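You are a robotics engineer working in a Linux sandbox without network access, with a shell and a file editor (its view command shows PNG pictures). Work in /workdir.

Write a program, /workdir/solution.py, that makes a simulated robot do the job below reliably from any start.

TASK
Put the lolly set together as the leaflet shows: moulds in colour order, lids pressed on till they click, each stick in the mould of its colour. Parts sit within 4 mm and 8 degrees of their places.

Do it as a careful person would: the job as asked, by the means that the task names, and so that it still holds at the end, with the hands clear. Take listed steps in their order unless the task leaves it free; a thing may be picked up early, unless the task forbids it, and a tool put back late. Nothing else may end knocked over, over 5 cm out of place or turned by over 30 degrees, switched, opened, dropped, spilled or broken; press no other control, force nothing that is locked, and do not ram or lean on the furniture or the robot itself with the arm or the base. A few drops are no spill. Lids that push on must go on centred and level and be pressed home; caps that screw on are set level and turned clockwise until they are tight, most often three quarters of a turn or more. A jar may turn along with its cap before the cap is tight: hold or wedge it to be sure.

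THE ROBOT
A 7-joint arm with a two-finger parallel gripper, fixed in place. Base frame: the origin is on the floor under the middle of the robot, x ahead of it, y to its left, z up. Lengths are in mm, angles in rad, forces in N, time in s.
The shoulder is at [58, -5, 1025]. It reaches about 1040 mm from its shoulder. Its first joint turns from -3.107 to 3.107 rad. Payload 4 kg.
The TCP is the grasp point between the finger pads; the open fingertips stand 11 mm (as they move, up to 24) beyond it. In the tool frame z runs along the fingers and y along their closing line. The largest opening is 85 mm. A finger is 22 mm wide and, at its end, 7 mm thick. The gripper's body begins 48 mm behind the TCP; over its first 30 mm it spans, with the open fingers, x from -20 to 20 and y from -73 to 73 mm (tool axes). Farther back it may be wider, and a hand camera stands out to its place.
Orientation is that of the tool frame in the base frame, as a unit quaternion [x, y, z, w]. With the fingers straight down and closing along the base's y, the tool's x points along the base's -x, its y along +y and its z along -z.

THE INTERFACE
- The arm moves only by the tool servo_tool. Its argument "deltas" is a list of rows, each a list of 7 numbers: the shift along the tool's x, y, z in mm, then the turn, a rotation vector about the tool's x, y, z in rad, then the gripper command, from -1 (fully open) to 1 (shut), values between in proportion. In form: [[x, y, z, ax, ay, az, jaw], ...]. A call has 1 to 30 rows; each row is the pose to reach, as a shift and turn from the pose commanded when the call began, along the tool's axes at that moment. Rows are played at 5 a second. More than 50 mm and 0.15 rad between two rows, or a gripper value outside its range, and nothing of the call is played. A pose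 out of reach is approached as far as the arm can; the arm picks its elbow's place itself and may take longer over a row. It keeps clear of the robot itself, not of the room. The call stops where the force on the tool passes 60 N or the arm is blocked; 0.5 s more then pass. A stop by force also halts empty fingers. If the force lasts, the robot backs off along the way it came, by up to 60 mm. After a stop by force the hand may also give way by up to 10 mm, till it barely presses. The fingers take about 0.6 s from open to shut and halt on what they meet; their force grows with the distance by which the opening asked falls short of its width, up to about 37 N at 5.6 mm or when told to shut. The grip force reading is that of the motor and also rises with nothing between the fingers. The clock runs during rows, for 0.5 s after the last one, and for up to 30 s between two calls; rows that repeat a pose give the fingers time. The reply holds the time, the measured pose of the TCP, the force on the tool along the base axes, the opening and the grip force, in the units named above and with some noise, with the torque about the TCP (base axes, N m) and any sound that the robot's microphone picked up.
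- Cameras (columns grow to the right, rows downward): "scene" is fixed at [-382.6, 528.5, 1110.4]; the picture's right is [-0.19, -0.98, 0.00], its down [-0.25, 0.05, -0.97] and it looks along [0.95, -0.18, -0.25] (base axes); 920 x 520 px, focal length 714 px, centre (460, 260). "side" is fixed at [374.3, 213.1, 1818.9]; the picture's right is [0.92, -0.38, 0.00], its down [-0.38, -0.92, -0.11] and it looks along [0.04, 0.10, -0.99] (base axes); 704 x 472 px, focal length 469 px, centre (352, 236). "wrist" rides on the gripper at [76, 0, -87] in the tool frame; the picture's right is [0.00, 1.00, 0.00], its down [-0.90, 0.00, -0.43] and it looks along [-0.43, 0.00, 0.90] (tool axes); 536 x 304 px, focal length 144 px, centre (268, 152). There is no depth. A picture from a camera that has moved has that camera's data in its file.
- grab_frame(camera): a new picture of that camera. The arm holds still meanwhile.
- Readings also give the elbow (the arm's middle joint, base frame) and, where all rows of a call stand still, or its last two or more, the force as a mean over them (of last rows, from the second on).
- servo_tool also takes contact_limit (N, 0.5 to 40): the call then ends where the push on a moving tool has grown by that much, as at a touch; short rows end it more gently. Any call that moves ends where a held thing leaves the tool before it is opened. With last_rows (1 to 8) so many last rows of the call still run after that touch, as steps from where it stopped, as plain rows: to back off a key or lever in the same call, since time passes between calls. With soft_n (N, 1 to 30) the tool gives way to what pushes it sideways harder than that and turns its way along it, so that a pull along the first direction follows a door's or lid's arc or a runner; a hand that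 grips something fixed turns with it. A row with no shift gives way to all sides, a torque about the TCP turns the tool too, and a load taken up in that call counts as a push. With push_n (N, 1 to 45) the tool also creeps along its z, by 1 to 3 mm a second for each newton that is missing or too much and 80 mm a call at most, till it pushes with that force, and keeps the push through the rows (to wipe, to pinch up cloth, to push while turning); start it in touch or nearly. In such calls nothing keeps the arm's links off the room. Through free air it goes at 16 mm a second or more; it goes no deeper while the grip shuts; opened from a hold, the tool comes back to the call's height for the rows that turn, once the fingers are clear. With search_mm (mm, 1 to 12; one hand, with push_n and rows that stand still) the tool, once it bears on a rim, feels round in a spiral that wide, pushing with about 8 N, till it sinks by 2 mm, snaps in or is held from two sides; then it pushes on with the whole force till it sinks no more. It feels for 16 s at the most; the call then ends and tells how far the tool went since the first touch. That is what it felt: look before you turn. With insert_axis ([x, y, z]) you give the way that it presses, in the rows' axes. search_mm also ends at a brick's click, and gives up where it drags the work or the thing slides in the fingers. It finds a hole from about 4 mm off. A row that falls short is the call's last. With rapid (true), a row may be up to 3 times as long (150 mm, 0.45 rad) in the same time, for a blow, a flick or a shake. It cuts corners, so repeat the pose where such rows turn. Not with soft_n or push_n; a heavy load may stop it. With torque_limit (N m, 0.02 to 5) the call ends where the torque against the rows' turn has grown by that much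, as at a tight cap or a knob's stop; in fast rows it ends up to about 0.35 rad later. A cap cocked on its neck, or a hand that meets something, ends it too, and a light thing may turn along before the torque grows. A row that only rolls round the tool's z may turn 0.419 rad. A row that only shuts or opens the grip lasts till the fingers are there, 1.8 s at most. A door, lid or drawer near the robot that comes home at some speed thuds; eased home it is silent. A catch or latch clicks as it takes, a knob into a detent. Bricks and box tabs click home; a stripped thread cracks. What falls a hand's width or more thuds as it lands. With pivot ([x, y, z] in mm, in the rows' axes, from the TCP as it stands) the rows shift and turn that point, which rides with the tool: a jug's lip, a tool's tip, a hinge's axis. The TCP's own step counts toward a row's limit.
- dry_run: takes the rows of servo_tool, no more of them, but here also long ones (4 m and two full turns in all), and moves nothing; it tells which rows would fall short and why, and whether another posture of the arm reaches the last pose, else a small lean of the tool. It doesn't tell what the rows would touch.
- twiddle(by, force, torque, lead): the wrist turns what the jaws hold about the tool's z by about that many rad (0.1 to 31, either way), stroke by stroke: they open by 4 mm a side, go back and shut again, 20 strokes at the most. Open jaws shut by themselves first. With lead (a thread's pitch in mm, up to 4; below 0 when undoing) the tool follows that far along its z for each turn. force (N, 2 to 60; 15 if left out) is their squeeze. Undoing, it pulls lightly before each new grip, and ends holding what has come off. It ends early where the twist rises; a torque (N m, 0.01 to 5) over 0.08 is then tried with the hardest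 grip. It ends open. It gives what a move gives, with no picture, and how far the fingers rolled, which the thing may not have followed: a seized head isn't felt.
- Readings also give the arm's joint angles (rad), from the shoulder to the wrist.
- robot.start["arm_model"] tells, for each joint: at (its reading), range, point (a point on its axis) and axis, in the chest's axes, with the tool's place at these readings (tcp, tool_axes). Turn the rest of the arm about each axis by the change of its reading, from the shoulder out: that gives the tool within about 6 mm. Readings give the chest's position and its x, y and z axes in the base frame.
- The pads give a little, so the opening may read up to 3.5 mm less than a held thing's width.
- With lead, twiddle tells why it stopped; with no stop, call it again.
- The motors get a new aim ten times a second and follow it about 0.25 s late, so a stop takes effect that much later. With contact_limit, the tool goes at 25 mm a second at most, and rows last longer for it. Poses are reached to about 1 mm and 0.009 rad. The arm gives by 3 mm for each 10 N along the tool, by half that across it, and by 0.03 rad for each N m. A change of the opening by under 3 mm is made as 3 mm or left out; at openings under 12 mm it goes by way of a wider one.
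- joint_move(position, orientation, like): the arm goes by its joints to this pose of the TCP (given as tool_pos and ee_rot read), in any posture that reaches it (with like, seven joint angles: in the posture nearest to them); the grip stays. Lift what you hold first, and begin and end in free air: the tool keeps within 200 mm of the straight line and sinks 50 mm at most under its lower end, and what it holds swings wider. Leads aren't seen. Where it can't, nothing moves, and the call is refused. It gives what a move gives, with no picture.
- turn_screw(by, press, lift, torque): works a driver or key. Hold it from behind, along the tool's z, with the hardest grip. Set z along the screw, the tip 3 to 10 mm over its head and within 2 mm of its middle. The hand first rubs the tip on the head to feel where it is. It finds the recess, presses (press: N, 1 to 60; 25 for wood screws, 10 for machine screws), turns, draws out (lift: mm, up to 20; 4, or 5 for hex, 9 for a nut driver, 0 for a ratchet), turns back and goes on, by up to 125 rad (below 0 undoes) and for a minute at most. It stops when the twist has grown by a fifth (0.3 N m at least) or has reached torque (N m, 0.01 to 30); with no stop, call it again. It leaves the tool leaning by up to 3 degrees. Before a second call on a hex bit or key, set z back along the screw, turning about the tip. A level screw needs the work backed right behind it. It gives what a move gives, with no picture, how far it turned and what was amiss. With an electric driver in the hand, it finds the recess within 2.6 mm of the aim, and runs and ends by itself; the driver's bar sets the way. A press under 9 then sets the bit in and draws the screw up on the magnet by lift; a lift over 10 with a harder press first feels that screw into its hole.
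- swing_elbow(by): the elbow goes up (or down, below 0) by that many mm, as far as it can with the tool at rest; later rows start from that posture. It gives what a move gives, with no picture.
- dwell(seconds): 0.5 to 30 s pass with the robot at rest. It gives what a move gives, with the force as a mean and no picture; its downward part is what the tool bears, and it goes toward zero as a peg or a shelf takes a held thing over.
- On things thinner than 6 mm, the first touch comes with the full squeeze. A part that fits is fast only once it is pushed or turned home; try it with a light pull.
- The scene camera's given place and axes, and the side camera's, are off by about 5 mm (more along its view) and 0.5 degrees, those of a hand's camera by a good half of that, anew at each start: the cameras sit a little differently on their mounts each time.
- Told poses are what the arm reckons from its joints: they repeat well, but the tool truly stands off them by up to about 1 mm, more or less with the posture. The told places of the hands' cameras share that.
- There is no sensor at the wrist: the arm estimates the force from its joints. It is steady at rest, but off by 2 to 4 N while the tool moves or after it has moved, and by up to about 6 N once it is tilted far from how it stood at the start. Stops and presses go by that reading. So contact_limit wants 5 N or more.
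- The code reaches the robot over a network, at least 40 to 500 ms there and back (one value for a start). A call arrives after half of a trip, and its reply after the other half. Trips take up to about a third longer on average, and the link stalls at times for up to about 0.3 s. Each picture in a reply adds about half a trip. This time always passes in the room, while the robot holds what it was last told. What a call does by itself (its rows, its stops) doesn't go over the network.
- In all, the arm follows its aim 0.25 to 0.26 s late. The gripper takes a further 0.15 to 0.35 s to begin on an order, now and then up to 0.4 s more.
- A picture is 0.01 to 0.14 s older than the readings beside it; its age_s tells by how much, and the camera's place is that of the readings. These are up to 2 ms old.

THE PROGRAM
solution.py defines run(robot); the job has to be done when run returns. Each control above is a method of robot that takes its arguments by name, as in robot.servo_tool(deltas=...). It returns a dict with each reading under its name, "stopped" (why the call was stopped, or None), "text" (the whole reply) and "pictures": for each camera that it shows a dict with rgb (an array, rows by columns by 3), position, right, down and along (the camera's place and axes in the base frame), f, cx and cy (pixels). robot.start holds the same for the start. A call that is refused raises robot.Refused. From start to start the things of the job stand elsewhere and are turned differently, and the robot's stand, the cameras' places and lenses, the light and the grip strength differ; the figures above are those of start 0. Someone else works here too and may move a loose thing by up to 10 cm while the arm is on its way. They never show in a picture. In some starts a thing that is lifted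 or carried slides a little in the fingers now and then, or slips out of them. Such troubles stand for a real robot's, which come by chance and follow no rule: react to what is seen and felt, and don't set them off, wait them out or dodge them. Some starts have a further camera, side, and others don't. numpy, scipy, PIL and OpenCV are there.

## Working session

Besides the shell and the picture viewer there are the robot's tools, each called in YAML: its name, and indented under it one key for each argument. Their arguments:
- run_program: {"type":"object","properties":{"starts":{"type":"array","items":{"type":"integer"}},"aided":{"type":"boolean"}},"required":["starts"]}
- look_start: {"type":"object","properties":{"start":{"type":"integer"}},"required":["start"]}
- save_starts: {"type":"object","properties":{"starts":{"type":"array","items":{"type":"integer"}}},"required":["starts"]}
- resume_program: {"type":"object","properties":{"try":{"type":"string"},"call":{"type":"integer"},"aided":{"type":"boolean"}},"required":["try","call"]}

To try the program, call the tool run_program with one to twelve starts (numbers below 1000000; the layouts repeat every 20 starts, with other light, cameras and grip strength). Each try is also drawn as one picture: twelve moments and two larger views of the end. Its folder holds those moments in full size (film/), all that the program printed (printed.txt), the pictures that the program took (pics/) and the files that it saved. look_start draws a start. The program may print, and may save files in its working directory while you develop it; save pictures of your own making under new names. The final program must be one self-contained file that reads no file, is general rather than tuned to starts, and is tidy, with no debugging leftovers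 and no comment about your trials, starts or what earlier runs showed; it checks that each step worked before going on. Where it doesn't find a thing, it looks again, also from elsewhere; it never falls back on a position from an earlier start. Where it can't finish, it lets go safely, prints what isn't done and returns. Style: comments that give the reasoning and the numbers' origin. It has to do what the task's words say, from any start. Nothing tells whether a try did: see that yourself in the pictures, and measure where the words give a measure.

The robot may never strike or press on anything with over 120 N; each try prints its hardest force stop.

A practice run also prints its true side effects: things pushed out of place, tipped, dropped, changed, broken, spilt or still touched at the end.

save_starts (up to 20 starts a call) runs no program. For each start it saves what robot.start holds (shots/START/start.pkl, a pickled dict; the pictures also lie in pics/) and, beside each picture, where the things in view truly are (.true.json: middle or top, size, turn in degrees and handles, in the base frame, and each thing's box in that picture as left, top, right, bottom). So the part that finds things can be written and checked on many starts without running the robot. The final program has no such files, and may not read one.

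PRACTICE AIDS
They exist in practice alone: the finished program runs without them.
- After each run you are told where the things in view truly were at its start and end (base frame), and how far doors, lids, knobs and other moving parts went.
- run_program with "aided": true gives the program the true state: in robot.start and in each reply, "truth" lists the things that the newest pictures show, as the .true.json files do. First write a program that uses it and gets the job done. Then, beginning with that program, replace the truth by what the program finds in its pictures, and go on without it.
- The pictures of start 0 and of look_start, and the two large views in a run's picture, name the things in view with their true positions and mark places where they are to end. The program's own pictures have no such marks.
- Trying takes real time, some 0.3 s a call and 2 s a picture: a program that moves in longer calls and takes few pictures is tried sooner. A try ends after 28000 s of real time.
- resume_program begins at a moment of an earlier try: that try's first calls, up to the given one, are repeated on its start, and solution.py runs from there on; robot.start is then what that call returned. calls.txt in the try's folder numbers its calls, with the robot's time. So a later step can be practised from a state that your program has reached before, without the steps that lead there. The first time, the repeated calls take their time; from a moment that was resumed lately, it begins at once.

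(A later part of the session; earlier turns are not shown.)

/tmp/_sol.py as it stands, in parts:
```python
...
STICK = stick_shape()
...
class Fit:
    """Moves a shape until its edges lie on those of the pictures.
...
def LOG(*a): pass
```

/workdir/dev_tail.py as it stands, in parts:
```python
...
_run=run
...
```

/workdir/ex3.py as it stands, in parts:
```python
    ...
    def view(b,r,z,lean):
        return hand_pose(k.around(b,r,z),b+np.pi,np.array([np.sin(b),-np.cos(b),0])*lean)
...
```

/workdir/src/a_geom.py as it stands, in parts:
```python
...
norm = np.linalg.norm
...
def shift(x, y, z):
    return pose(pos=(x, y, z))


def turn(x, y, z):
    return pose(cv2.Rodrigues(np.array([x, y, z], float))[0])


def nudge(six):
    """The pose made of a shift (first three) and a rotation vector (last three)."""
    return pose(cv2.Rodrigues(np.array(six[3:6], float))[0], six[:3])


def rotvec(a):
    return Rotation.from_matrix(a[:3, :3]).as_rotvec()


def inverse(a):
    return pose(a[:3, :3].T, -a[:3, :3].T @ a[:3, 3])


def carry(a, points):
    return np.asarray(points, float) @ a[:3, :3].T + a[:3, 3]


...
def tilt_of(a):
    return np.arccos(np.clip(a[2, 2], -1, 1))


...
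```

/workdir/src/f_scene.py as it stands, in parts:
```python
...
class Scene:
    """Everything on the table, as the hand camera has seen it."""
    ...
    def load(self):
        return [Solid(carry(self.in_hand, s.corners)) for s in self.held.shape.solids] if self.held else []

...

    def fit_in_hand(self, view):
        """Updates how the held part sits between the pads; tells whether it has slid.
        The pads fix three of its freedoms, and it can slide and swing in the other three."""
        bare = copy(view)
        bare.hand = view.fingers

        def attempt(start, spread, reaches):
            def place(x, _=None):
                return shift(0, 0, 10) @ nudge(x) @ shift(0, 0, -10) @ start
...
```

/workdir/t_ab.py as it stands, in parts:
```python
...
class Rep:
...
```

```bash
cd /workdir && cat src/a_geom.py src/b_shapes.py src/c_vision.py
```

```text
from collections import namedtuple
from copy import copy
from functools import lru_cache
from itertools import product

import cv2
import numpy as np
from scipy import fft, ndimage
from scipy.spatial import ConvexHull
from scipy.spatial.transform import Rotation

# ----------------------------------------------------------------------------
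# Poses: 4 x 4 matrices, in mm and rad
# ----------------------------------------------------------------------------

UP = np.array([0.0, 0.0, 1.0])
norm = np.linalg.norm


def pose(rot=None, pos=(0, 0, 0)):
    out = np.eye(4)
    if rot is not None:
        out[:3, :3] = rot
    out[:3, 3] = pos
    return out


def shift(x, y, z):
    return pose(pos=(x, y, z))


def turn(x, y, z):
    return pose(cv2.Rodrigues(np.array([x, y, z], float))[0])


def nudge(six):
    """The pose made of a shift (first three) and a rotation vector (last three)."""
    return pose(cv2.Rodrigues(np.array(six[3:6], float))[0], six[:3])


def rotvec(a):
    return Rotation.from_matrix(a[:3, :3]).as_rotvec()


def inverse(a):
    return pose(a[:3, :3].T, -a[:3, :3].T @ a[:3, 3])


def carry(a, points):
    return np.asarray(points, float) @ a[:3, :3].T + a[:3, 3]


def raised(a, height):
    return shift(0, 0, height) @ a


def at_height(a, height):
    return raised(a, height - a[2, 3])


def wrap(angle):
    return (angle + np.pi) % (2 * np.pi) - np.pi


def yaw_of(a):
    return np.arctan2(a[1, 0], a[0, 0])


def tilt_of(a):
    return np.arccos(np.clip(a[2, 2], -1, 1))


def flat_pose(x, y, z, yaw):
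    return shift(x, y, z) @ turn(0, 0, yaw)


HALF_TURN = turn(0, 0, np.pi)
FINGERS_DOWN = turn(0, np.pi, 0)


def hand_pose(pos, heading, lean=(0, 0, 0)):
    """Fingers down with the camera looking toward `heading`, then leaned (base axes)."""
    return shift(*pos) @ turn(*lean) @ turn(0, 0, heading) @ FINGERS_DOWN


def heading_and_lean(tool):
    """The reverse of hand_pose."""
    axis = np.cross(-UP, tool[:3, 2])
    lean = axis / max(norm(axis), 1e-9) * np.arctan2(norm(axis), -tool[2, 2])
    return yaw_of(turn(*-lean) @ tool @ FINGERS_DOWN), lean


# ----------------------------------------------------------------------------
# Shapes. Sizes are measured from close pictures of the set and of the hand.
# A part's origin is its middle, x is its thin way, y its wide way, z up.
# ----------------------------------------------------------------------------

def box(x, y, z):
    """Corners of the box with these three (low, high) ranges."""
    return np.array([(a, b, c) for a in x for b in y for c in z], float)


def both(half):
    return (-half, half)


def ring(half_x, half_y, radius, z):
    """A level rectangle with rounded corners."""
    points = []
    for k, (sx, sy) in enumerate(((1, 1), (-1, 1), (-1, -1), (1, -1))):
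        for angle in np.pi / 2 * (k + np.array([0, 0.5, 1] if radius else [0])):
            points.append((sx * (half_x - radius) + radius * np.cos(angle),
                           sy * (half_y - radius) + radius * np.sin(angle), z))
    return np.array(points)


class Solid:
    """A convex body: its corners, face planes, and edges with both faces' normals."""

    def __init__(self, *corners):
        self.corners = np.vstack(corners)
        hull = ConvexHull(self.corners)
        self.planes = np.unique(hull.equations.round(4), axis=0)
        self.middle = self.corners.mean(0)
        self.radius = norm(self.corners - self.middle, axis=1).max()
        self.low, self.high = self.corners.min(0), self.corners.max(0)
        self.triangles = self.corners[hull.simplices]
        self.edges = []
        for face, neighbours in enumerate(hull.neighbors):
            for opposite, other in enumerate(neighbours):
                one, two = hull.equations[face, :3], hull.equations[other, :3]
                if other > face and one @ two < 0.999:
                    self.edges.append((*np.delete(self.triangles[face], opposite, 0), one, two))

    def distance(self, points):
        """Signed distance; a little short beyond edges, which errs on the safe side."""
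        return (points @ self.planes[:, :3].T + self.planes[:, 3]).max(-1)

    def hides(self, eye, points):
        """Whether the sight line from the eye to each point runs through the body."""
        gap = self.planes[:, :3] @ eye + self.planes[:, 3] + 0.15  # its own edges stay in sight
        rate = (points - eye) @ self.planes[:, :3].T
        meet = -gap / np.where(abs(rate) < 1e-9, 1e-9, rate)
        enter = np.where(rate < 0, meet, 0).max(1)
        return enter < np.minimum(np.where(rate >= 0, meet, 1).min(1), 1)

    def skin(self, spacing):
        """Points spread over the surface, corners and edges first."""
        points = [self.corners]
        for a, b, _, _ in self.edges:
            points.append(np.linspace(a, b, int(norm(b - a) / spacing) + 2))
        for a, b, c in self.triangles:
            n = int(max(norm(b - a), norm(c - a)) / spacing) + 2
            points.append([a + (b - a) * i / n + (c - a) * j / n for i in range(n) for j in range(n - i)])
        points = np.vstack(points)
        keep = np.unique(np.round(points / spacing), axis=0, return_index=True)[1]
        return np.vstack([self.corners, points[keep]])


class Shape:
    """Convex bodies, and points along their edges for matching with pictures.
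    Marks are closed outlines (points, normal) on a face whose inside looks dark."""

    def __init__(self, solids, marks=(), spacing=3.0, creases=True):
        self.solids = solids
        self.corners = np.vstack([s.corners for s in solids])
        self.radius = norm(self.corners, axis=1).max()
        self.hull = Solid(self.corners)
        self.skin = np.vstack([s.skin(min(1.4 * spacing, 15)) for s in solids])
        lines = [(a, b, one, two, s.middle, creases and one @ two < 0.3, False)
                 for s in solids for a, b, one, two in s.edges]
        for outline, normal in marks:
            lines += [(a, b, normal, normal, outline.mean(0), True, True)
                      for a, b in zip(outline, np.roll(outline, 1, 0))]
        rows = []
        for a, b, *rest in lines:
            count = int(round(norm(b - a) / spacing))
            rows += [(a + (b - a) * (k + 0.5) / count, (b - a) / norm(b - a), *rest) for k in range(count)]
        (self.points, self.along, self.face1, self.face2, self.inside,
         self.crease, self.mark) = (np.array(column) for column in zip(*rows))

    def distance(self, points):
        return np.min([s.distance(points) for s in self.solids], axis=0)


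def stick_shape():
    handle = Solid(*[ring(5.6 - inset, 9.6 - inset, 3 - 0.6 * inset, z)
                     for inset, z in ((1.5, 52.5), (0, 49.5), (0, 10.5), (1.5, 7.5))])
    blade = Solid(box(both(1.4), both(5), (-48.5, 7.5)), box(both(1.4), both(2), (-52.5, 7.5)))
    return Shape([handle, blade], spacing=2.5, creases=False)


def rack_shape():
    plates = [box(both(135), both(34), (31.4, 33)), box(both(135), both(39.5), (-33, -24.5))]
    plates += [box((side * 135, side * 133.4), both(34), (-24.5, 31.4)) for side in (-1, 1)]
    holes = [(ring(11.6, 23.7, 0, 33) + [PITCH * k, 0, 0], UP) for k in range(-2, 3)]
    return Shape([Solid(plate) for plate in plates], holes, spacing=6.0)


PITCH = 52.0
RACK = rack_shape()
MOULD = Shape([Solid(ring(11.8, 23.8, 4, 45), ring(8, 20, 4, -45))],
              [(ring(9.7, 21.7, 1.9, 45), UP)], creases=False)
LID = Shape([Solid(box(both(14.65), both(26.63), both(6.8)))], [(ring(1.9, 6.1, 0, 6.8), UP)], spacing=2.5)
STICK = stick_shape()

# Fixed things, with their origin on the table top. The leaflet's is the middle of
# its lower edge; it is an A3 sheet that leans back by 30 degrees, toward its y.
MAT = Shape([Solid(box(both(154), both(124), (0, 8)))], spacing=8.0)
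HOLDER = Shape([Solid(box(both(117.5), both(29.5), (0, 20)))],
               [(ring(9.5, 21.5, 0, 20) + [47 * k, 0, 0], UP) for k in range(-2, 3)], spacing=6.0)
BLOCK = Shape([Solid(box(both(118), both(12.5), (0, 38)))], spacing=8.0)
LEAFLET = Shape([Solid(box(both(212), (0, 400), (0, 1)), box(both(212), (150, 400), (1, 262)))], spacing=30.0)


def fingertip(width):
    """How far the fingertips stand beyond the TCP: they swing on 57 mm links."""
    return 23.9 - 0.94 * (57.15 - np.sqrt(57.15 ** 2 - (width / 2 - 5) ** 2))


@lru_cache(maxsize=None)
def hand_solids(width):
    """The hand in the tool frame. The first two bodies are the pads."""
    half, tip = width / 2, fingertip(width)
    side = [
        np.vstack([box(both(11), (half, half + 7.5), (tip - 38, tip - 3)),
                   box(both(8), (half, half + 7.5), (tip - 3, tip))]),
        box(both(8), (half + 7, half + 14.5), (tip - 45, tip - 6)),
        np.vstack([box(both(15), (half + 1, half + 15), (tip - 39, tip - 50)),
                   box(both(15), (half + 20, half + 35), (tip - 47, tip - 55)),
                   box(both(19.5), (8, 58 + 0.42 * half), (-72, -100)),
                   box(both(19.5), (half - 2, half + 10), (tip - 52, tip - 60))])]
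    bodies = [corners * [1, s, 1] for corners in side for s in (1, -1)]
    bodies += [np.vstack([box(both(19), both(23), (-48, -50)), box(both(22), both(45), (-82, -100))]),
               np.vstack([ring(30, 45, 25, -92), ring(45, 45, 44, -115), ring(47, 47, 46, -340)]),
               box((20, 104), both(19), (-132, -80)),      # the hand camera on its bracket
               box((20, 88), both(48), (-195, -155))]      # the arm's own camera housing
    return [Solid(corners) for corners in bodies]


# ----------------------------------------------------------------------------
# Pictures of the hand camera, and matching shapes to them
# ----------------------------------------------------------------------------

# Left to right in the leaflet, with the rack's dark badge at the front.
COLOURS = ("red", "orange", "yellow", "green", "blue")
# Hue range (degrees) and least saturation. Wood has hue 33 and saturation 0.3 to 0.5.
HUES = {"red": (-20, 15, 0.42), "orange": (15, 38, 0.58), "yellow": (41, 68, 0.36),
        "green": (80, 150, 0.28), "blue": (200, 235, 0.36)}
GREY, WOOD, HAND = 5, 6, 7


def white_balance(rgb):
    """Gains that make the many near-grey things of the room grey."""
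    pixels, gain = rgb[::2, ::2].reshape(-1, 3).astype(float), np.ones(3)
    pixels = pixels[(pixels.max(1) > 80) & (pixels.max(1) < 245)]
    for limit in (0.25, 0.15, 0.1, 0.07):
        now = pixels * gain
        mean = pixels[np.ptp(now, axis=1) < limit * now.max(1)].mean(0)
        gain = mean.mean() / mean
    return gain


def camera_pose(picture):
    return pose(np.array([picture[axis] for axis in ("right", "down", "along")]).T, picture["position"])


class View:
    """One picture, each pixel labelled. `mount` is the camera's pose on the tool,
    and `load` are the bodies of what the hand holds."""

    def __init__(self, picture, gain, tool, width, mount, load):
        self.tool = tool
        self.focal, self.centre = picture["f"], np.array([picture["cx"], picture["cy"]]) - 0.5
        rgb = (picture["rgb"] * gain).astype(np.float32)
        self.size = np.array(rgb.shape[1::-1])
        self.whiteness = np.log(rgb.min(2) + 10)
        smooth = cv2.GaussianBlur(rgb, (0, 0), 0.6)
        # Brightness, red against green, yellow against blue.
        self.tones = smooth @ np.array([[0.58, 0.71, 0.41], [0.58, -0.71, 0.41], [0.58, 0, -0.82]], np.float32)
        hue, saturation, value = cv2.split(cv2.cvtColor(smooth / 255, cv2.COLOR_RGB2HSV))
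        hue = (hue + 30) % 360 - 30
        self.label = np.full(hue.shape, GREY, np.uint8)
        self.label[(hue > 15) & (hue < 50) & (saturation > 0.17)] = WOOD
        for index, colour in enumerate(COLOURS):
            low, high, least = HUES[colour]
            self.label[(hue >= low) & (hue < high) & (saturation > least) & (value * saturation > 0.06)] = index
        self.fingers = hand_solids(round(width * 2) / 2)[:7]  # the rest is behind the camera
        self.hand = self.fingers + load
        self.set_mount(mount)

    def set_mount(self, mount):
        self.eye = self.tool @ mount
        self.back = inverse(self.eye)
        covered = np.zeros(self.label.shape, np.uint8)
        for solid in self.hand:
            outline = self.pixels(carry(self.tool, solid.corners))
            cv2.fillConvexPoly(covered, cv2.convexHull(np.round(outline).astype(np.int32)), 1)
        covered = cv2.dilate(covered, np.ones((5, 5))) > 0
        self.framed = np.pad(np.where(covered, np.uint8(HAND), self.label), 1, constant_values=HAND)

    def project(self, local):
        return local[..., :2] / np.maximum(local[..., 2:], 5.0) * self.focal + self.centre

    def pixels(self, points):
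        return self.project(carry(self.back, points))

    def labels(self, points):
        """The label at each point's pixel; HAND where the hand or the frame hides it."""
        uv = np.clip(np.round(self.pixels(points)), -1, self.size).astype(np.int32) + 1
        return self.framed[uv[..., 1], uv[..., 0]]

    def on_plane(self, uv, height):
        """Where the pixels' sight lines meet a level plane."""
        rays = np.c_[(np.asarray(uv) - self.centre) / self.focal, np.ones(len(uv))] @ self.eye[:3, :3].T
        return self.eye[:3, 3] + rays * ((height - self.eye[2, 3]) / np.minimum(rays[:, 2:], -1e-3))


def sample(image, uv, how=cv2.INTER_LINEAR):
    return cv2.remap(image, uv.astype(np.float32), None, how, borderMode=cv2.BORDER_REPLICATE)


def hidden(eye, points, bodies):
    """Which points are behind any of the (pose, solids) bodies."""
    result = np.zeros(len(points), bool)
    if not len(points):
        return result
    middle = points.mean(0)
    spread, ray = norm(points - middle, axis=1).max(), middle - eye
    for place, solids in bodies:
        back = inverse(place)
        for solid in solids:
            centre = carry(place, solid.middle) - eye
            nearest = ray * np.clip(centre @ ray / (ray @ ray), 0, 1)
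            if norm(centre - nearest) < solid.radius + spread:
                result |= solid.hides(carry(back, eye), carry(back, points))
    return result


def find_edges(shape, label, view, place, others, reach):
    """For each edge point in sight, the likeliest edge across it within `reach` pixels.
    Returns the points, their image normals, the edges' pixels, strengths and weights."""
    eye = view.eye[:3, 3]
    sight = carry(inverse(place), eye) - shape.points
    sight /= norm(sight, axis=1)[:, None]
    one, two = (sight * shape.face1).sum(1), (sight * shape.face2).sum(1)
    outline = one * two < 0
    index = np.flatnonzero(outline | (shape.crease & (np.minimum(one, two) > 0.15)))
    local = view.back @ place
    uv = view.project(carry(local, shape.points[index]))
    keep = ((uv > 3) & (uv < view.size - 4)).all(1) & (carry(local, shape.points[index])[:, 2] > 25)
    keep &= ~hidden(eye, carry(place, shape.points[index]),
                    [(place, shape.solids), (view.tool, view.hand), *others])
    index, uv = index[keep], uv[keep]
    if len(index) < 3:
        return None
    along = view.project(carry(local, shape.points[index] + shape.along[index])) - uv
    scale = np.maximum(norm(along, axis=1), 1e-6)
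    along /= scale[:, None]
    normal = along[:, ::-1] * [1, -1]
    normal *= np.where(((uv - view.project(carry(local, shape.inside[index]))) * normal).sum(1) < 0, -1, 1)[:, None]

    steps = np.arange(-np.ceil(reach) - 2, np.ceil(reach) + 2.1, 0.5)
    line = uv[:, None] + normal[:, None] * steps[:, None]
    profile = sum(sample(view.tones, line + along[:, None] * side) for side in (-1, 0, 1)) / 3
    slope = profile[:, 2:] - profile[:, :-2]
    coloured, mark = label < GREY, shape.mark[index, None]
    # Shadows and highlights hug a coloured thing's outline, so go mostly by colour there.
    strength = norm(slope * [0.4 if coloured else 1, 1.5, 1.5], axis=2)
    strength = np.where(mark, np.maximum(slope[..., 0], 0), strength)
    own = (sample(view.label, line, cv2.INTER_NEAREST) == label).astype(float)
    inner = (own[:, :-6] + own[:, 1:-5]) / 2
    outer = (own[:, 6:] + own[:, 5:-1]) / 2
    gate = 0.2 + 0.8 * inner * (np.where(mark, 1, 1 - outer) if coloured else 1)
    left, middle, right = strength[:, 1:-3], strength[:, 2:-2], strength[:, 3:-1]
    steps = steps[3:-3]
    merit = np.where((middle >= left) & (middle > right), np.sqrt(middle) * gate, 0) * np.exp(-(steps / reach) ** 2)
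    best = np.arange(len(index)), merit.argmax(1)
    bend = np.minimum(left[best] - 2 * middle[best] + right[best], -1e-6)
    offset = steps[best[1]] + 0.25 * np.clip((left[best] - right[best]) / bend, -1, 1)
    # Grain gives slopes up to about 4 grey levels a pixel; 14 is a plain edge.
    firm = np.clip((middle[best] - 4) / 10, 0, 1) * gate[best] * (merit[best] > 0)
    return shape.points[index], normal, uv + normal * offset[:, None], firm, np.minimum(scale, 1.0)


class Fit:
    """Moves a shape until its edges lie on those of the pictures.

    `place(x, view)` gives the shape's pose for the numbers x, which start at 0 and
    are expected within `spread`. `support` is the share of edges that were met.
    """

    def __init__(self, shape, label, views, place, spread, others=(), reaches=(4, 3, 2, 1.5, 1.2)):
        spread = np.array(spread, float)
        self.x, self.support, self.seen, self.sigma = np.zeros(len(spread)), 0.0, 0.0, spread
        for reach in reaches:
            found = [(v, find_edges(shape, label, v, place(self.x, v), others, reach)) for v in views]
            found = [(v, edges) for v, edges in found if edges]
            if not found:
                return
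            firm, weight = (np.concatenate([edges[k] for _, edges in found]) for k in (3, 4))

            def misses(x):
                return np.concatenate([
                    ((v.project(carry(v.back @ place(x, v), points)) - target) * normal).sum(1)
                    for v, (points, normal, target, _, _) in found])

            miss = misses(self.x)
            slopes = np.array([(misses(self.x + step) - miss) * 100 for step in np.diag(spread / 100)]).T
            move = np.zeros(len(spread))
            for width in (reach, reach / 2, reach / 3):
                # Neighbouring points err together, so each counts as good to 0.7 pixel only.
                trust = firm * weight / (1 + ((miss + slopes @ move) / width) ** 2) ** 2 / 0.7 ** 2
                normal_matrix = slopes.T @ (slopes * trust[:, None]) + np.eye(len(spread))
                move = -np.linalg.solve(normal_matrix, slopes.T @ (trust * miss) + self.x / spread)
            self.x = self.x + move * spread
            self.miss = miss + slopes @ move
            self.seen = weight.sum()
            self.support = (firm * weight * np.exp(-(self.miss / 0.8) ** 2)).sum() / self.seen
            self.sigma = np.sqrt(np.diag(np.linalg.inv(normal_matrix))) * spread


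def fit_pose(shape, label, views, start, spread, others=(), reaches=(4, 3, 2, 1.5, 1.2)):
    """Fit a thing at rest. `spread` is (sideways, height, tilt, yaw), in the base's axes."""
    def place(x, _=None):
        return shift(*start[:3, 3]) @ nudge(x) @ pose(start[:3, :3])

    side, height, tilt, yaw = spread
    fit = Fit(shape, label, views, place, (side, side, height, tilt, tilt, yaw), others, reaches)
    fit.pose = place(fit.x)
    return fit
```

```bash
cd /workdir && cat src/e_find.py; cat dev_tail.py; cat ed.py; cat cl.py; ls; ls tries 2>/dev/null | tail
```

```text
# ----------------------------------------------------------------------------
# Finding things from several pictures, with no idea yet of where they are
# ----------------------------------------------------------------------------

class Thing:
    def __init__(self, name, shape, label=GREY, place=None):
        self.name, self.shape, self.label, self.pose = name, shape, label, place
        self.hole = None  # the hole of the rack, once the part is home there
        self.clicked = False

    def distance(self, points):
        return self.shape.distance(carry(inverse(self.pose), points))

    def corners(self):
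        return carry(self.pose, self.shape.corners)


def first(pair):
    return pair[0]


def largest_patch(mask):
    patches = ndimage.label(mask)[0]
    return mask & (patches == np.bincount(patches.ravel(), mask.ravel()).argmax())


def bodies(things):
    return [(thing.pose, thing.shape.solids) for thing in things]


def intrudes(shape, place, others):
    """Whether a thing at that place would be inside another, so that the find is false.
    Rack, holder and block have holes for their own kind of part."""
    points = carry(place, shape.skin)
    for other in others:
        if shape is LID and other.shape is RACK:
            gaps = RACK.hull.distance(carry(inverse(other.pose), points))
        elif other.shape in (MOULD, STICK) or shape is LID:
            gaps = other.distance(points)
        else:
            continue
        if (gaps < -2.5).mean() > 0.08:
            return True
    return False


def table_height(views, kin, bearing, top):
    """The level plane on which the pictures agree best about what is wood."""
    turns, radii = np.meshgrid(bearing + np.linspace(-0.9, 0.9, 120), np.linspace(300, 900, 80))
    scores = {}
    for z in np.arange(top - 600, top - 120, 4.0):
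        labels = [v.labels(kin.around(turns, radii, z + 0 * radii).transpose(1, 2, 0)) for v in views]
        pairs = [((a == WOOD) & (b != HAND), (b == WOOD) & (a != HAND)) for a, b in zip(labels, labels[1:])]
        scores[z] = sum((a & b).sum() for a, b in pairs) / (sum((a | b).sum() for a, b in pairs) + 100)
    return max(scores, key=scores.get)


class Plan:
    """The table as seen from straight above, pieced together from the pictures."""

    STEP = 2.5

    def __init__(self, views, area):
        self.views = views
        spans = [np.arange(area[:, k].min(), area[:, k].max(), self.STEP) for k in (0, 1)]
        self.xy = np.stack(np.meshgrid(*spans, indexing="ij"), -1)

    def level(self, z):
        return np.dstack([self.xy, np.full(self.xy.shape[:2], z)])

    def blend(self, z, feature):
        """The mean of feature(view, points) at that height; nearer pictures count more."""
        points, total, weights = self.level(z), 0, 0
        for view in self.views:
            weight = (view.labels(points) != HAND) * (300 / norm(points - view.eye[:3, 3], axis=2)) ** 3
            total, weights = total + weight * feature(view, points), weights + weight
        return total / (weights + 1e-4)

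    def wood(self, z):
        """From 1 on bare wood to -1 off it; 0 where no picture shows the place."""
        return self.blend(z, lambda view, points: 2.0 * (view.labels(points) == WOOD) - 1)

    def edges(self, z):
        """Edges as complex numbers at twice their normal's angle, so that dark-to-light
        and light-to-dark add up (the rack is shiny) while grain and clutter cancel."""
        def feature(view, points):
            along_x, along_y = np.gradient(sample(view.tones, view.pixels(points)), axis=(0, 1))
            slope = along_x + 1j * along_y
            return (slope ** 2).sum(2) / ((abs(slope) ** 2).sum(2) + 6.0 ** 2)
        return ndimage.gaussian_filter(self.blend(z, feature), 0.8)

    def matches(self, image, points, weights, yaws, z, count=1, apart=20.0, spin=0):
        """The best (score, pose) of a pattern of weighted points, turned and shifted."""
        size = [fft.next_fast_len(n + int(abs(points).max() * 1.5 / self.STEP)) for n in image.shape]
        spectrum = fft.fft2(image.astype(np.complex64), size)
        best, best_yaw = np.full(image.shape, -np.inf), np.zeros(image.shape)
        for yaw in yaws:
            cells = np.round(points[:, :2] @ turn(0, 0, yaw)[:2, :2].T / self.STEP).astype(int)
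            kernel = np.zeros(size, np.complex64)
            np.add.at(kernel, tuple(cells.T), weights * np.exp(1j * spin * yaw))
            score = fft.ifft2(spectrum * fft.fft2(kernel).conj()).real[:image.shape[0], :image.shape[1]]
            best_yaw[score > best] = yaw
            best = np.maximum(best, score)
        found = []
        for _ in range(count):
            cell = np.unravel_index(best.argmax(), best.shape)
            found.append((best[cell], flat_pose(*self.xy[cell], z, best_yaw[cell])))
            best[norm(self.xy - self.xy[cell], axis=2) < apart] = -np.inf
        return found

    def outline(self, shape, z, count=1, apart=20.0):
        """Places where the edges of the shape's top show, its origin being at height z."""
        top = shape.points[:, 2].max()
        upper = shape.points[:, 2] > top - 0.1
        weights = -(shape.along[upper] @ [1, 1j, 0]) ** 2 / upper.sum()
        return self.matches(self.edges(z + top), shape.points[upper], weights,
                            np.arange(0, np.pi, 0.045), z, count, apart, spin=2)

    def patch(self, image, solid, rim, yaws, z, count=1, apart=20.0):
        """Places where the image is higher under the solid than on a rim around it."""
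        span = np.arange(-solid.radius - rim, solid.radius + rim, self.STEP / 2)
        points = np.stack(np.meshgrid(span, span, [0.0]), -1).reshape(-1, 3) + solid.middle
        gap = solid.distance(points)
        inner, outer = (gap < 0) & (gap > -4 * rim), (gap > 1) & (gap < rim)
        keep = inner | outer
        weights = inner / inner.sum() - outer / outer.sum()
        return self.matches(image, points[keep], weights[keep], yaws, z, count, apart)


def nearest_views(views, place, count=4):
    """The closest pictures that have this place in frame."""
    showing = [v for v in views if v.labels(place[:3, 3]) != HAND]
    return sorted(showing, key=lambda v: norm(v.eye[:3, 3] - place[:3, 3]))[:count]


def best_fit(shape, label, views, guesses, others):
    """Fits each guess with all six freedoms, and polishes the one that meets most edges."""
    near = nearest_views(views, guesses[0])
    fits = [fit_pose(shape, label, near, guess, (6, 5, 0.12, 0.15), others, (4, 3, 2)) for guess in guesses]
    best = max(fits, key=lambda fit: fit.support)
    return fit_pose(shape, label, near, best.pose, (3, 3, 0.06, 0.06), others, (2, 1.5, 1.2))


def find_leaflet(plan, wood, table, toward):
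    """Its lower edge is the one straight line of that length with wood before it and
    beside it, and none behind it. It faces the robot, give or take 0.8 rad."""
    x, y = (a.ravel() for a in np.meshgrid(np.arange(-232, 233, 2.0), np.arange(-21, 44, 2.0)))
    sheet, front = (abs(x) < 210) & (y > 0), (abs(x) < 210) & (y < 0)
    sides = (abs(x) > 212) & (y < 20)
    weights = 0.35 * front / front.sum() + 0.2 * sides / sides.sum() - 0.45 * sheet / sheet.sum()
    return plan.matches(wood, np.c_[x, y], weights, toward - np.pi / 2 + np.arange(-0.8, 0.8, 0.025), table)[0]


def find_lids(plan, table, allowed, others, wanted):
    """Lids are small patches whiter than their surroundings. Each is then fitted lying
    flat, resting askew on a mat's edge, and as it may land after a fall."""
    white = plan.blend(table + 19, lambda view, points: sample(view.whiteness, view.pixels(points)))
    around = plan.level(table + 19)
    off_limits = ~allowed(around) | (white < 1)
    for thing in others:
        if thing.shape is HOLDER:
            off_limits |= thing.distance(around) < 4
    white = np.where(off_limits, 0, white - np.median(white[~off_limits]))
    askew = [turn(0.3 * np.cos(a), 0.3 * np.sin(a), 0) for a in np.arange(6) * np.pi / 3]
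    fits = []
    for score, place in plan.patch(white, LID.solids[0], 7, np.arange(0, np.pi, 0.13), table + 13, 16, 24.0):
        if score < 0.1 or len(fits) >= wanted + 2:
            break
        if any(thing.distance(place[:3, 3] + 5 * UP) < 8 for thing in others if thing.shape is not MAT):
            continue
        guesses = [raised(place, 2), raised(place, -6)] + [place @ lean for lean in askew]
        fit = best_fit(LID, GREY, plan.views, guesses, bodies(others))
        if fit.support < 0.6:
            fallen = [raised(place, 5) @ turn(0, side * np.pi / 2, 0) for side in (1, -1)]
            fallen += [raised(place, up) @ turn(0, np.pi, 0) for up in (2, -6)]
            fit = max(fit, best_fit(LID, GREY, plan.views, fallen, bodies(others)), key=lambda f: f.support)
        new = all(norm(fit.pose[:3, 3] - known.pose[:3, 3]) > 18 for known in fits)
        if fit.support > 0.4 and new and not intrudes(LID, fit.pose, others):
            fits.append(fit)
    return sorted(fits, key=lambda fit: -fit.support)[:wanted]


class Silhouette:
    """The blots of one colour that lie on some points, to judge poses by."""

    def __init__(self, views, label, points, radius, others):
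        self.windows = []
        middle = points.mean(0)
        for view in views:
            uv = np.round(view.pixels(points)[view.labels(points) == label]).astype(int)
            if not len(uv):
                continue
            frame = view.pixels(middle + box(*[both(radius)] * 3))
            low, high = (np.clip(corner, 0, view.size).astype(int) for corner in (frame.min(0), frame.max(0) + 1))
            window = np.s_[low[1]:high[1], low[0]:high[0]]
            labels = view.framed[1:-1, 1:-1]
            blots = ndimage.label(labels == label)[0]
            blot = np.isin(blots[window], blots[uv[:, 1], uv[:, 0]])
            # The hand hides the part; the rack or a part of another colour does so half of the time.
            screen = (labels[window] < GREY).astype(np.uint8)
            for other in others:
                if other.shape is RACK:
                    outline = view.pixels(other.corners()) - low
                    cv2.fillConvexPoly(screen, cv2.convexHull(outline.astype(np.int32)), 1)
            counted = np.select([labels[window] == HAND, (screen > 0) & ~blot], [0, 0.4], 1)
            if blot.any():
                self.windows.append((view, low, blot, blot.sum(), counted))

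    def overlap(self, shape, place):
        """Intersection over union, as a mean over the pictures."""
        total = 0.0
        for view, corner, blot, area, counted in self.windows:
            drawn, local = np.zeros(blot.shape, np.uint8), view.back @ place
            for solid in shape.solids:
                outline = (view.project(carry(local, solid.corners)) - corner) * 8
                cv2.fillConvexPoly(drawn, cv2.convexHull(outline.astype(np.int32)), 1, shift=3)
            common = np.count_nonzero(drawn & blot)
            total += common / (counted[drawn > 0].sum() + area - common)
        return total / max(len(self.windows), 2)


class ColourSpace:
    """For each small cell above the table, how many pictures show it in each colour."""

    def __init__(self, plan, table, allowed):
        self.views, self.table = plan.views, table
        self.points = np.stack([plan.level(z)[::2, ::2] for z in table + np.arange(3, 170, 5)], 2)
        self.hits = np.zeros((len(COLOURS), *self.points.shape[:3]), np.uint8)
        self.misses = np.zeros(self.points.shape[:3], np.uint8)
        for view in plan.views:
            labels = view.labels(self.points)
            self.misses += (labels == GREY) | (labels == WOOD)
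            self.hits += labels == np.arange(len(COLOURS))[:, None, None, None]
        self.allowed = allowed(self.points)

    def find(self, part, others):
        """The fit of the mould or stick, or None."""
        hits = self.hits[part.label]
        clusters = ndimage.label((hits >= 2) & (hits > 2 * self.misses) & self.allowed)[0]
        fits = []
        for index in np.argsort(-np.bincount(clusters.ravel(), hits.ravel())[1:])[:4]:
            cloud = self.points[clusters == index + 1]
            for other in others:
                if other.label == part.label:
                    cloud = cloud[other.distance(cloud) > 12]
            guesses = self.guesses(part, cloud, others) if len(cloud) >= 12 else []
            top = max(map(first, guesses), default=0)
            if top > 0.45:
                close = [place for score, place in guesses if score > top - 0.1]
                fit = best_fit(part.shape, part.label, self.views, close, bodies(others))
                if not intrudes(part.shape, fit.pose, others):
                    fits.append((top + fit.support, fit))
        return max(fits, key=first, default=(0, None))[1]

    def guesses(self, part, cloud, others):
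        """Tries the part standing, upside down, lying and aslant, in many turns each.
        Each round moves the guesses in finer steps and drops the worse half."""
        shape, middle = part.shape, cloud.mean(0)
        blots = Silhouette(nearest_views(self.views, shift(*middle), 5), part.label, cloud, 70, others)
        longest = np.linalg.svd(cloud - middle, full_matrices=False)[2][0]
        slant = turn(0, 0, np.arctan2(longest[1], longest[0])) @ turn(0, np.arccos(longest[2]), 0)

        def scored(place):
            # Things don't sink into the table, and seldom rest on more than a mat.
            gap = carry(place, shape.corners)[:, 2].min() - self.table
            return blots.overlap(shape, place) - 0.06 * (gap > 16) - 0.03 * max(-gap - 4, 0), place

        pool = []
        for angle in np.arange(12) * np.pi / 12:
            spin, over = turn(0, 0, angle), turn(0, np.pi, 0)
            lying = [spin @ spin @ turn(*axis * np.pi / 2) for axis in np.eye(3)[:2]]
            for way in [spin, over @ spin, slant @ spin, slant @ over @ spin] + lying:
                place = shift(*middle) @ way @ shift(*-shape.solids[0].middle)
                rest = raised(place, self.table + 4 - carry(place, shape.corners)[:, 2].min())
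                pool.append(max(scored(place), scored(rest), key=first))
        for step, keep in ((8, 40), (4, 18), (2, 8)):
            pool = sorted(pool, key=first, reverse=True)[:keep]
            if pool[0][0] < 0.5 - step / 25:  # the wrong size altogether
                return []
            for move in np.vstack([np.eye(4), -np.eye(4)] * 2) * [step, step, step, step / 40]:
                swing = shift(*middle) @ flat_pose(*move) @ shift(*-middle)
                pool = [max(guess, scored(swing @ guess[1]), key=first) for guess in pool]
        return pool


import pickle as _pk, time as _tm
_L=[]; _N=[0]
def LOG(*a):
    def f(x):
        if isinstance(x,Fit): return 'sup %.2f seen %.0f x %s'%(x.support,x.seen,np.array2string(x.x,precision=2,suppress_small=True,max_line_width=200))
        if isinstance(x,np.ndarray): return np.array2string(x,precision=1,suppress_small=True)
        return str(x)
    _L.append('%d '%_N[0]+' '.join(map(f,a)))
    if a[0]=='trouble' and not isinstance(a[1],Trouble):
        import traceback; _L.append(traceback.format_exc()); print(traceback.format_exc()[-600:])
class _Rec:
    def __init__(s, r): s.r=r; s.start=r.start; s.Refused=r.Refused; s.log=[('start',{},r.start)]
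    def __getattr__(s, n):
        f=getattr(s.r,n)
        def g(**k):
            rep=f(**k); s.log.append((n,k,rep)); _N[0]+=1
            extra=[l for l in rep['text'].splitlines() if l.startswith('heard')]
            if rep['stopped'] and 'force' not in rep['stopped'] or extra: LOG('  reply',rep['stopped'],extra)
            return rep
        return g
_run=run
def run(robot):
    rec=_Rec(robot)
    try: _run(rec)
    finally:
        open('log.txt','w').write('\n'.join(_L)+'\n'); _pk.dump(rec.log,open('log.pkl','wb'))
def sub(f,a,b):
    f='/workdir/src/'+f if '/' not in f else f
    s=open(f).read(); assert s.count(a)==1,(f,a,s.count(a)); open(f,'w').write(s.replace(a,b))
"""cl.py run a b : list calls a..b with pose, joints and changes in truth"""
import sys,pickle,numpy as np
from scipy.spatial.transform import Rotation as R
np.set_printoptions(precision=1,suppress=True,linewidth=200)
L=pickle.load(open(f'runs/{sys.argv[1]}/log.pkl','rb')); a,b=int(sys.argv[2]),int(sys.argv[3]); pat=sys.argv[4] if len(sys.argv)>4 else ''
seen=set(); key=lambda t:(t['name'],tuple(round(c) for c in t['centre']),round(t['yaw']),round(t['tilt']))
old=[]
for i,(n,k,r) in enumerate(L[:b+1]):
    new=[]
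    for t in r.get('truth') or []:
        kk=key(t)
        if not any(o[0]==kk[0] and np.abs(np.subtract(o[1],kk[1])).max()<2 and abs(o[2]-kk[2])<2 and abs(o[3]-kk[3])<2 for o in old[-400:]): new.append(kk); old.append(kk)
    if i<a: continue
    s=''
    if 'tool_pos' in r and n!='grab_frame':
        M=R.from_quat(r['ee_rot']).as_matrix()
        s=f"{np.array(r['tool_pos'])} z{M[:,2].round(2).tolist()} w{r['gripper_width']:.0f} F{np.array(r['force']).round()}"+(f" J{np.array(r['joint angles'])}" if 'j' in sys.argv[5:] else '')
    print(i,n[:5],len(k.get('deltas',[])) or '',k.get('contact_limit',''),s,(r['stopped'] or '')[:45] if 'stopped' in r else '',' '.join(f"\n      {x}" for x in new if pat in x[0]))
cal.pkl
cl.py
crop.py
dev.py
dev_tail.py
ed.py
ex1.py
ex2.py
ex3.py
ex4.py
ex5.py
ex6.py
ex7.py
g_plan_rake.bak
lg.py
lib0.py
pics
replay.py
runs
scenes
sheet.py
shots
solution.py
src
start0
summ.py
t_ab.py
t_cal.py
t_cal2.py
t_cal3.py
t_cal4.py
t_col.py
t_d.py
t_dim.py
t_dim2.py
t_dim3.py
t_dim4.py
t_find.py
t_j.py
t_lid.py
t_ortho.py
t_p2.py
t_p3.py
t_plan.py
t_s2.py
t_s3.py
t_s4.py
t_sl.py
t_survey.py
t_tab.py
t_tab2.py
v
```

```bash
cd /workdir && cp solution.py sol014.py && cat t_ab.py t_sl.py t_plan.py; ls runs; cat dev.py
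```

```text
import sys,pickle,types,numpy as np
np.set_printoptions(precision=2,suppress=True,linewidth=200)
class Done(BaseException): pass
class Rep:
    class Refused(Exception): pass
    def __init__(s,L,stop=1e9): s.L=L; s.i=0; s.start=L[0][2]; s.stop=stop
    def __getattr__(s,n):
        def g(**k):
            s.i+=1
            if s.i>=len(s.L) or s.i>s.stop: raise Done
            if s.L[s.i][0]!=n: print('diverged',s.i); raise Done
            return s.L[s.i][2]
        return g
def load(run):
    S=types.ModuleType('s'); exec(open(f'runs/{run}/solution.py').read(),S.__dict__); return S,pickle.load(open(f'runs/{run}/log.pkl','rb'))
def one(a):
    run,stop=a; S,L=load(run); R=Rep(L,stop); old=S.Job.locate; out=[]
    def locate(self,target,views):
        sc=self.scene
        if sc.held.shape is S.LID and len(views)==2:
            base=sc.seated(S.MOULD,target.index); ps=[]
            for vs in (views,views[:1],views[1:]):
                f=sc.fit_near(base,vs,base.pose,(1.5,.4,.015,.03),(3,2,1.5,1.2)); ps.append(S.carry(f.pose,[0,0,45]))
            Rm=views[1].tool[:3,:3]; d=(S.inverse(sc.as_taken)@sc.in_hand) if hasattr(sc,'as_taken') else np.eye(4)
            out.append(f'{run} {R.i} above {(ps[1]-ps[0])@Rm} hover {(ps[2]-ps[0])@Rm} inhand {(sc.in_hand-getattr(sc,"as_taken",sc.in_hand))[:3,3]}')
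        return old(self,target,views)
    S.Job.locate=locate
    try: S._run(R)
    except Done: pass
    return '\n'.join(out)
if __name__=='__main__':
    from multiprocessing import Pool
    for o in Pool(2).imap(one,[('013_start2',210),('013_start3',230),('014_start17',260),('014_start19',220),('014_start4',345)]): print(o,flush=True)
"""in-hand pose from truth during each hold"""
import dev,pickle,sys,numpy as np
from scipy.spatial.transform import Rotation as R
S=dev.load()
T=lambda r:S.pose(R.from_quat(r['ee_rot']).as_matrix(),r['tool_pos'])
for run in sys.argv[1:]:
    L=pickle.load(open(f'runs/{run}/log.pkl','rb')); hold=None; n_h=0
    for i,(n,k,r) in enumerate(L):
        if n!='servo_tool': continue
        w=r['gripper_width']; cmd=np.interp(-k['deltas'][-1][6],[-1,-.8,-.6,-.3,0,.5,1],[0,8.3,17.3,30.1,41.9,64,85.1])
        holding=w-cmd>4 and not k.get('contact_limit')
        if w-cmd<4:
            if hold and len(hold)>1:
                n_h+=1; p=np.array([h[2] for h in hold]); d=abs(p-p[0]).max()
                if d>2.2: print(run,hold[0][1],' '.join(f'{h[0]}:{h[2].round().astype(int).tolist()}t{h[3]:.0f}' for h in hold[:5]).replace(', ',','))
            hold=None
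        if not holding: continue
        a=T(r); near=[t for t in r.get('truth') or [] if 'rack' not in t['name'] and S.norm(np.array(t['centre'])-a[:3,3])<66]
        if hold: near=[t for t in near if t['name']==hold[0][1]]
        if not near: continue
        t=min(near,key=lambda t:S.norm(S.carry(S.inverse(a),t['centre'])*[1,3,.3]))
        hold=(hold or [])+[(i,t['name'],S.carry(S.inverse(a),t['centre']),t['tilt'])]
    print(run,n_h,'holds')
import sys,time,numpy as np,dev,pickle
S=dev.load()
class FakeRobot: pass
def scene(n):
    d=pickle.load(open(f'scenes/{n}.pkl','rb'))
    R=FakeRobot(); R.start=d['start']; arm=S.Arm(R)
    sc=S.Scene.__new__(S.Scene); sc.arm=arm; sc.kin=arm.kin; sc.held=None
    sc.rack=S.Thing('rack',S.RACK); sc.moulds=[S.Thing(c+' mould',S.MOULD,k) for k,c in enumerate(S.COLOURS)]
    sc.sticks=[S.Thing(c+' stick',S.STICK,k) for k,c in enumerate(S.COLOURS)]; sc.lids=[S.Thing('lid',S.LID) for c in S.COLOURS]
    for t,(n_,p) in zip([sc.rack]+sc.parts(),d['things']): t.pose=p
    sc.fixtures=[S.Thing(n_,getattr(S,n_.upper()),place=p) for n_,p in d['fixtures']]
    sc.slots,sc.table,sc.rim,sc.bearing=d['slots'],d['table'],d['rim'],d['bearing']
    return sc
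ROUTES=[]
def lean(t): return np.degrees(np.arccos(-t[2,2]))
def one(n):
    sc=scene(n); P=S.Planner(sc); arm=sc.arm; out=f'{n}:'; t0=time.process_time()
    arm.aim=sc.kin.stance(sc.kin.around(sc.bearing,450,1020),0.3)
    def do(m):
        a=m.part.pose@m.grip.hold; b=m.target.pose@m.grip.hold; s=''
        arm.width=m.opening
        try:
            P.route(arm,S.backed_off(a,45),[]); arm.aim=S.backed_off(a,45); arm.width=m.grip.width
            sc.held=m.part
            load=[S.Solid(S.carry(S.inverse(m.grip.hold),q.corners)) for q in m.part.shape.solids]
            r=P.route(arm,S.raised(b,m.target.entry+S.HOVER),load); ROUTES.append(r)
        except S.Trouble: s='NOWAY'
        sc.held=None; m.part.pose=m.target.pose; m.part.hole=m.target.index; arm.aim=S.backed_off(b,45)
        return f" {'xy'[m.grip.axis]}{lean(a):.0f}>{lean(b):.0f}{'' if m.opening-m.grip.width==18 else '!%d'%(m.opening-m.grip.width)}{'' if m.grip.area>150 else 'a%d'%m.grip.area}{s}"
    for group in (sc.moulds,sc.lids,sc.sticks):
        out+=' |'
        for k in range(5):
            for rep in range(4):
                parts=[p for p in group if p.hole is None] if group is sc.lids else [group[k]]
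                goals=P.goals(parts[0].shape,k)
                m=P.best([(p,p.pose) for p in parts],goals)
                if m: out+=do(m); break
                ms=[m for m in (P.detour(p,goals) for p in parts) if m]
                if not ms and group is sc.lids:
                    r=P.pushing(parts[0])
                    if r: out+=' RAKE%.0f(l%.0f g%.1f)'%(S.norm(r.stroke),lean(r.start),P.finger_room(r.part,r.start)); parts[0].pose=S.shift(*r.stroke)@parts[0].pose; continue
                if not ms: out+=' FAIL'; break
                m=max(ms,key=lambda m:m.score); out+=' ['+do(m)+' t%.0f]'%np.degrees(S.tilt_of(m.target.pose))
    return out+f' {time.process_time()-t0:.0f}s'
if __name__=='__main__':
    from multiprocessing import Pool
    for o in Pool(2).imap(one,[int(a) for a in sys.argv[1:]] or range(20)): print(o,flush=True)
002_start1
003_start0
004_start0
005_start0
005_start1
006_start13
006_start17
006_start19
006_start3
006_start4
006_start6
007_start0
008_start0
009_start0
010_start10
010_start12
010_start16
010_start2
010_start5
010_start7
010_start8
010_start9
011_start0
011_start1
011_start11
011_start13
011_start14
011_start15
011_start17
011_start18
011_start19
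011_start3
011_start4
011_start6
012_start14
012_start17
012_start6
013_start2
013_start3
014_start10
014_start17
014_start19
014_start4
import pickle,glob,sys,os,time
def load(*mods):
    src=''.join(open(f'/workdir/src/{m}.py').read() for m in mods) if mods else ''.join(open(f).read() for f in sorted(glob.glob('/workdir/src/*.py')))
    open('/tmp/_sol.py','w').write(src+'\ndef LOG(*a): pass\n'); sys.path.insert(0,'/tmp'); sys.modules.pop('_sol',None); sys.dont_write_bytecode=True
    import _sol; return _sol
def things(shots):
    th={}
    for s in shots:
        for t in s['truth'] or []: th[(t['name'],tuple(t['centre']))]=t
    return list(th.values())
import numpy as np
np.set_printoptions(precision=2,suppress=True,linewidth=200)
import cv2
def views_of(S,shots,M=np.eye(4)):
    g=np.mean([S.white_balance(s['pic']['rgb']) for s in shots[:3]],0)
    E0=S.pose(np.array([[0,-.9028,-.4301],[1,0,0],[0,-.4301,.9028]]),[76.3,0,-86.7])
    vs=[S.View(s['pic'],g,S.pose(S.camera_pose(s['pic'])[:3,:3]@E0[:3,:3].T,s['at'][:3,3]),s['w'],E0@M) for s in shots]
    for v,s in zip(vs,shots): v.raw=s['pic']['rgb']; v.tag=s.get('tag')
    return vs
def tpose(S,t): return S.flat_pose(*t['centre'],np.radians(t['yaw']))
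def overlay(S,v,items,k=4,pad=14,size=None):
    im=cv2.resize(v.raw[:,:,::-1],None,fx=k,fy=k,interpolation=cv2.INTER_CUBIC); pts=[]
    for shape,label,T,*o in items:
        e=S.find_edges(shape,label,v,T,o[0] if o else (),1.2)
        pts.append(v.pixels(S.carry(T,shape.corners)))
        if not e: continue
        uv=v.pixels(S.carry(T,e[0]))
        for a,b,f in zip(uv,e[2],e[3]):
            cv2.circle(im,tuple(int(x) for x in (a+.5)*k),1,(255,0,255) if f>0.3 and np.linalg.norm(a-b)<0.7 else (255,255,0),-1)
    pts=np.vstack(pts)
    if size:
        c=((pts.min(0)+pts.max(0))/2*k); return cv2.getRectSubPix(im,size,(float(np.clip(c[0],0,im.shape[1])),float(np.clip(c[1],0,im.shape[0]))))
    return im
def grid(ims,c,f='v/a.jpg'):
    ims=list(ims)
    while len(ims)%c: ims.append(ims[0]*0)
    cv2.imwrite('/workdir/'+f,np.vstack([np.hstack(ims[i:i+c]) for i in range(0,len(ims),c)]))
```

```bash
cd /workdir && python - <<'E'
from ed import sub
s=open('src/f_scene.py').read()
i=s.index('    def fit_in_hand(')
s=s[:i]+'''    def fit_in_hand(self, view, doubtful=False):
        """Updates how the held part sits between the pads; tells whether it has slid.
        The pads fix three of its freedoms. One picture tells the other three apart only
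        poorly, so a freer explanation has to be clearly the better one."""
        bare, part = copy(view), self.held
        bare.hand = view.fingers
        down = -view.tool[2, :3] * [1, 0, 1]

        def attempt(start, play, swing, sink, reaches=(5, 4, 3, 2, 1.5, 1.2)):
            def place(x, _=None):
                return shift(*down * x[6] + [0, 0, 10]) @ nudge(x) @ shift(0, 0, -10) @ start

            fit = Fit(part.shape, part.label, [bare], lambda x, v: v.tool @ place(x),
                      (play, 0.3, play, 0.008, swing, 0.012, sink), (), reaches)
            fit.pose = place(fit.x)
            return fit

        # As it was taken; sunk by its weight; and, where that won't do, slid and swung freely.
        fits = [attempt(self.as_taken, 0.5, self.swing, 0.3, (2.5, 1.5, 1.2)), attempt(self.as_taken, 0.5, self.swing, 5)]
        if doubtful or part.shape is not STICK or max(fit.support for fit in fits) < 0.35:
            fits.append(attempt(self.in_hand, 5, 0.2, 0.3))
            if max(fit.support for fit in fits) < 0.5:
                starts = [shift(x, 0, z + 10) @ turn(0, swing, 0) @ shift(0, 0, -10) @ self.in_hand
                          for x, z, swing in product((-6, 0, 6), (0, 7, 14), (-0.5, -0.25, 0, 0.25, 0.5))]
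                fits.append(max((attempt(start, 5, 0.2, 0.3, (5, 3, 2, 1.2)) for start in starts),
                                key=lambda fit: fit.support * min(fit.seen, 40)))
        best = fits[0]
        for fit in fits:
            LOG('hand', part.name, fit)
            if fit.support > best.support + 0.08 and fit.support * fit.seen >= best.support * best.seen:
                best = fit
        if best.support < 0.3:
            return False
        change, self.in_hand = inverse(self.in_hand) @ best.pose, best.pose
        if best is not fits[0]:
            self.as_taken, self.swing = best.pose, 0.03 if best is not fits[1] else self.swing
        return norm(change[:3, 3]) > 3 or norm(rotvec(change)) > 0.06
'''
open('src/f_scene.py','w').write(s)
E
cat > t_ih.py <<'E'
"""replay old runs; compare the new fit_in_hand with the truth"""
import sys,copy,types,numpy as np,dev
from t_ab import *
def one(a):
    run,stop=a; S,L=load(run); R=Rep(L,stop); old=S.Scene.fit_in_hand; out=[]
    src=open('src/f_scene.py').read(); src=src[src.index('    def fit_in_hand('):]
    logs=[]; ns=dict(S.__dict__); ns['LOG']=lambda *a:logs.append(a[-1]); exec('class X:\n'+src,ns); st={}
    def f(self,view):
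        if st.get('held') is not self.held or R.i-st['i']>14: st['me']=copy.copy(self)
        me=st['me']; st['held']=self.held; st['i']=R.i; logs.clear(); first=me.as_taken
        ns['X'].fit_in_hand(me,view); r=old(self,view)
        tr=[t for t in L[R.i][2].get('truth') or [] if S.norm(np.array(t['centre'])-(view.tool@me.in_hand)[:3,3])<22]
        if tr:
            t=min(tr,key=lambda t:S.norm(np.array(t['centre'])-(view.tool@me.in_hand)[:3,3])); c=S.carry(S.inverse(view.tool),t['centre'])
            e=lambda p:'%s t%.0f'%((p[:3,3]-c).round(1),np.degrees(S.tilt_of(view.tool@p)))
            s=f"{run[4:]} {R.i} {self.held.name} true t{t['tilt']:.0f} taken {e(first)} new {e(me.in_hand)} old {e(self.in_hand)} | "+' '.join('%.2f/%d'%(q.support,q.seen) for q in logs)
            if max(abs(p[:3,3]-c).max() for p in (first,me.in_hand,self.in_hand))>2: out.append(s)
        return r
    S.Scene.fit_in_hand=f
    try: S._run(R)
    except Done: pass
    return '\n'.join(out)
if __name__=='__main__':
    from multiprocessing import Pool
    for o in Pool(2).imap(one,[('013_start2',999),('013_start3',999),('014_start17',999),('014_start19',999),('014_start4',345),('014_start10',200)]): print(o,flush=True)
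E
time timeout 560 python t_ih.py 2>&1 | grep -v Looking | cut -c1-220
```

```text
multiprocessing.pool.RemoteTraceback: 
"""
Traceback (most recent call last):
  File "/workdir/t_ih.py", line 20, in one
    try: S._run(R)
         ~~~~~~^^^
  File "<string>", line 1713, in run
  File "<string>", line 1703, in work
  File "<string>", line 1630, in put
  File "<string>", line 1585, in insert
  File "/workdir/t_ih.py", line 10, in f
    me=st['me']; st['held']=self.held; st['i']=R.i; logs.clear(); first=me.as_taken
                                                                        ^^^^^^^^^^^
AttributeError: 'Scene' object has no attribute 'as_taken'
"""

The above exception was the direct cause of the following exception:

Traceback (most recent call last):
  File "/workdir/t_ih.py", line 25, in <module>
    for o in Pool(2).imap(one,[('013_start2',999),('013_start3',999),('014_start17',999),('014_start19',999),('014_start4',345),('014_start10',200)]): print(o,flush=True)
             ~~~~~~~~~~~~^^^^^^^^^^^^^^^^^^^^^^^^^^^^^^^^^^^^^^^^^^^^^^^^^^^^^^^^^^^^^^^^^^^^^^^^^^^^^^^^^^^^^^^^^^^^^^^^^^^^^^^^^^^^^^^^^^^^^^^^^^^^
AttributeError: 'Scene' object has no attribute 'as_taken'
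real	0m20.253s
user	0m36.830s
sys	0m2.713s
```

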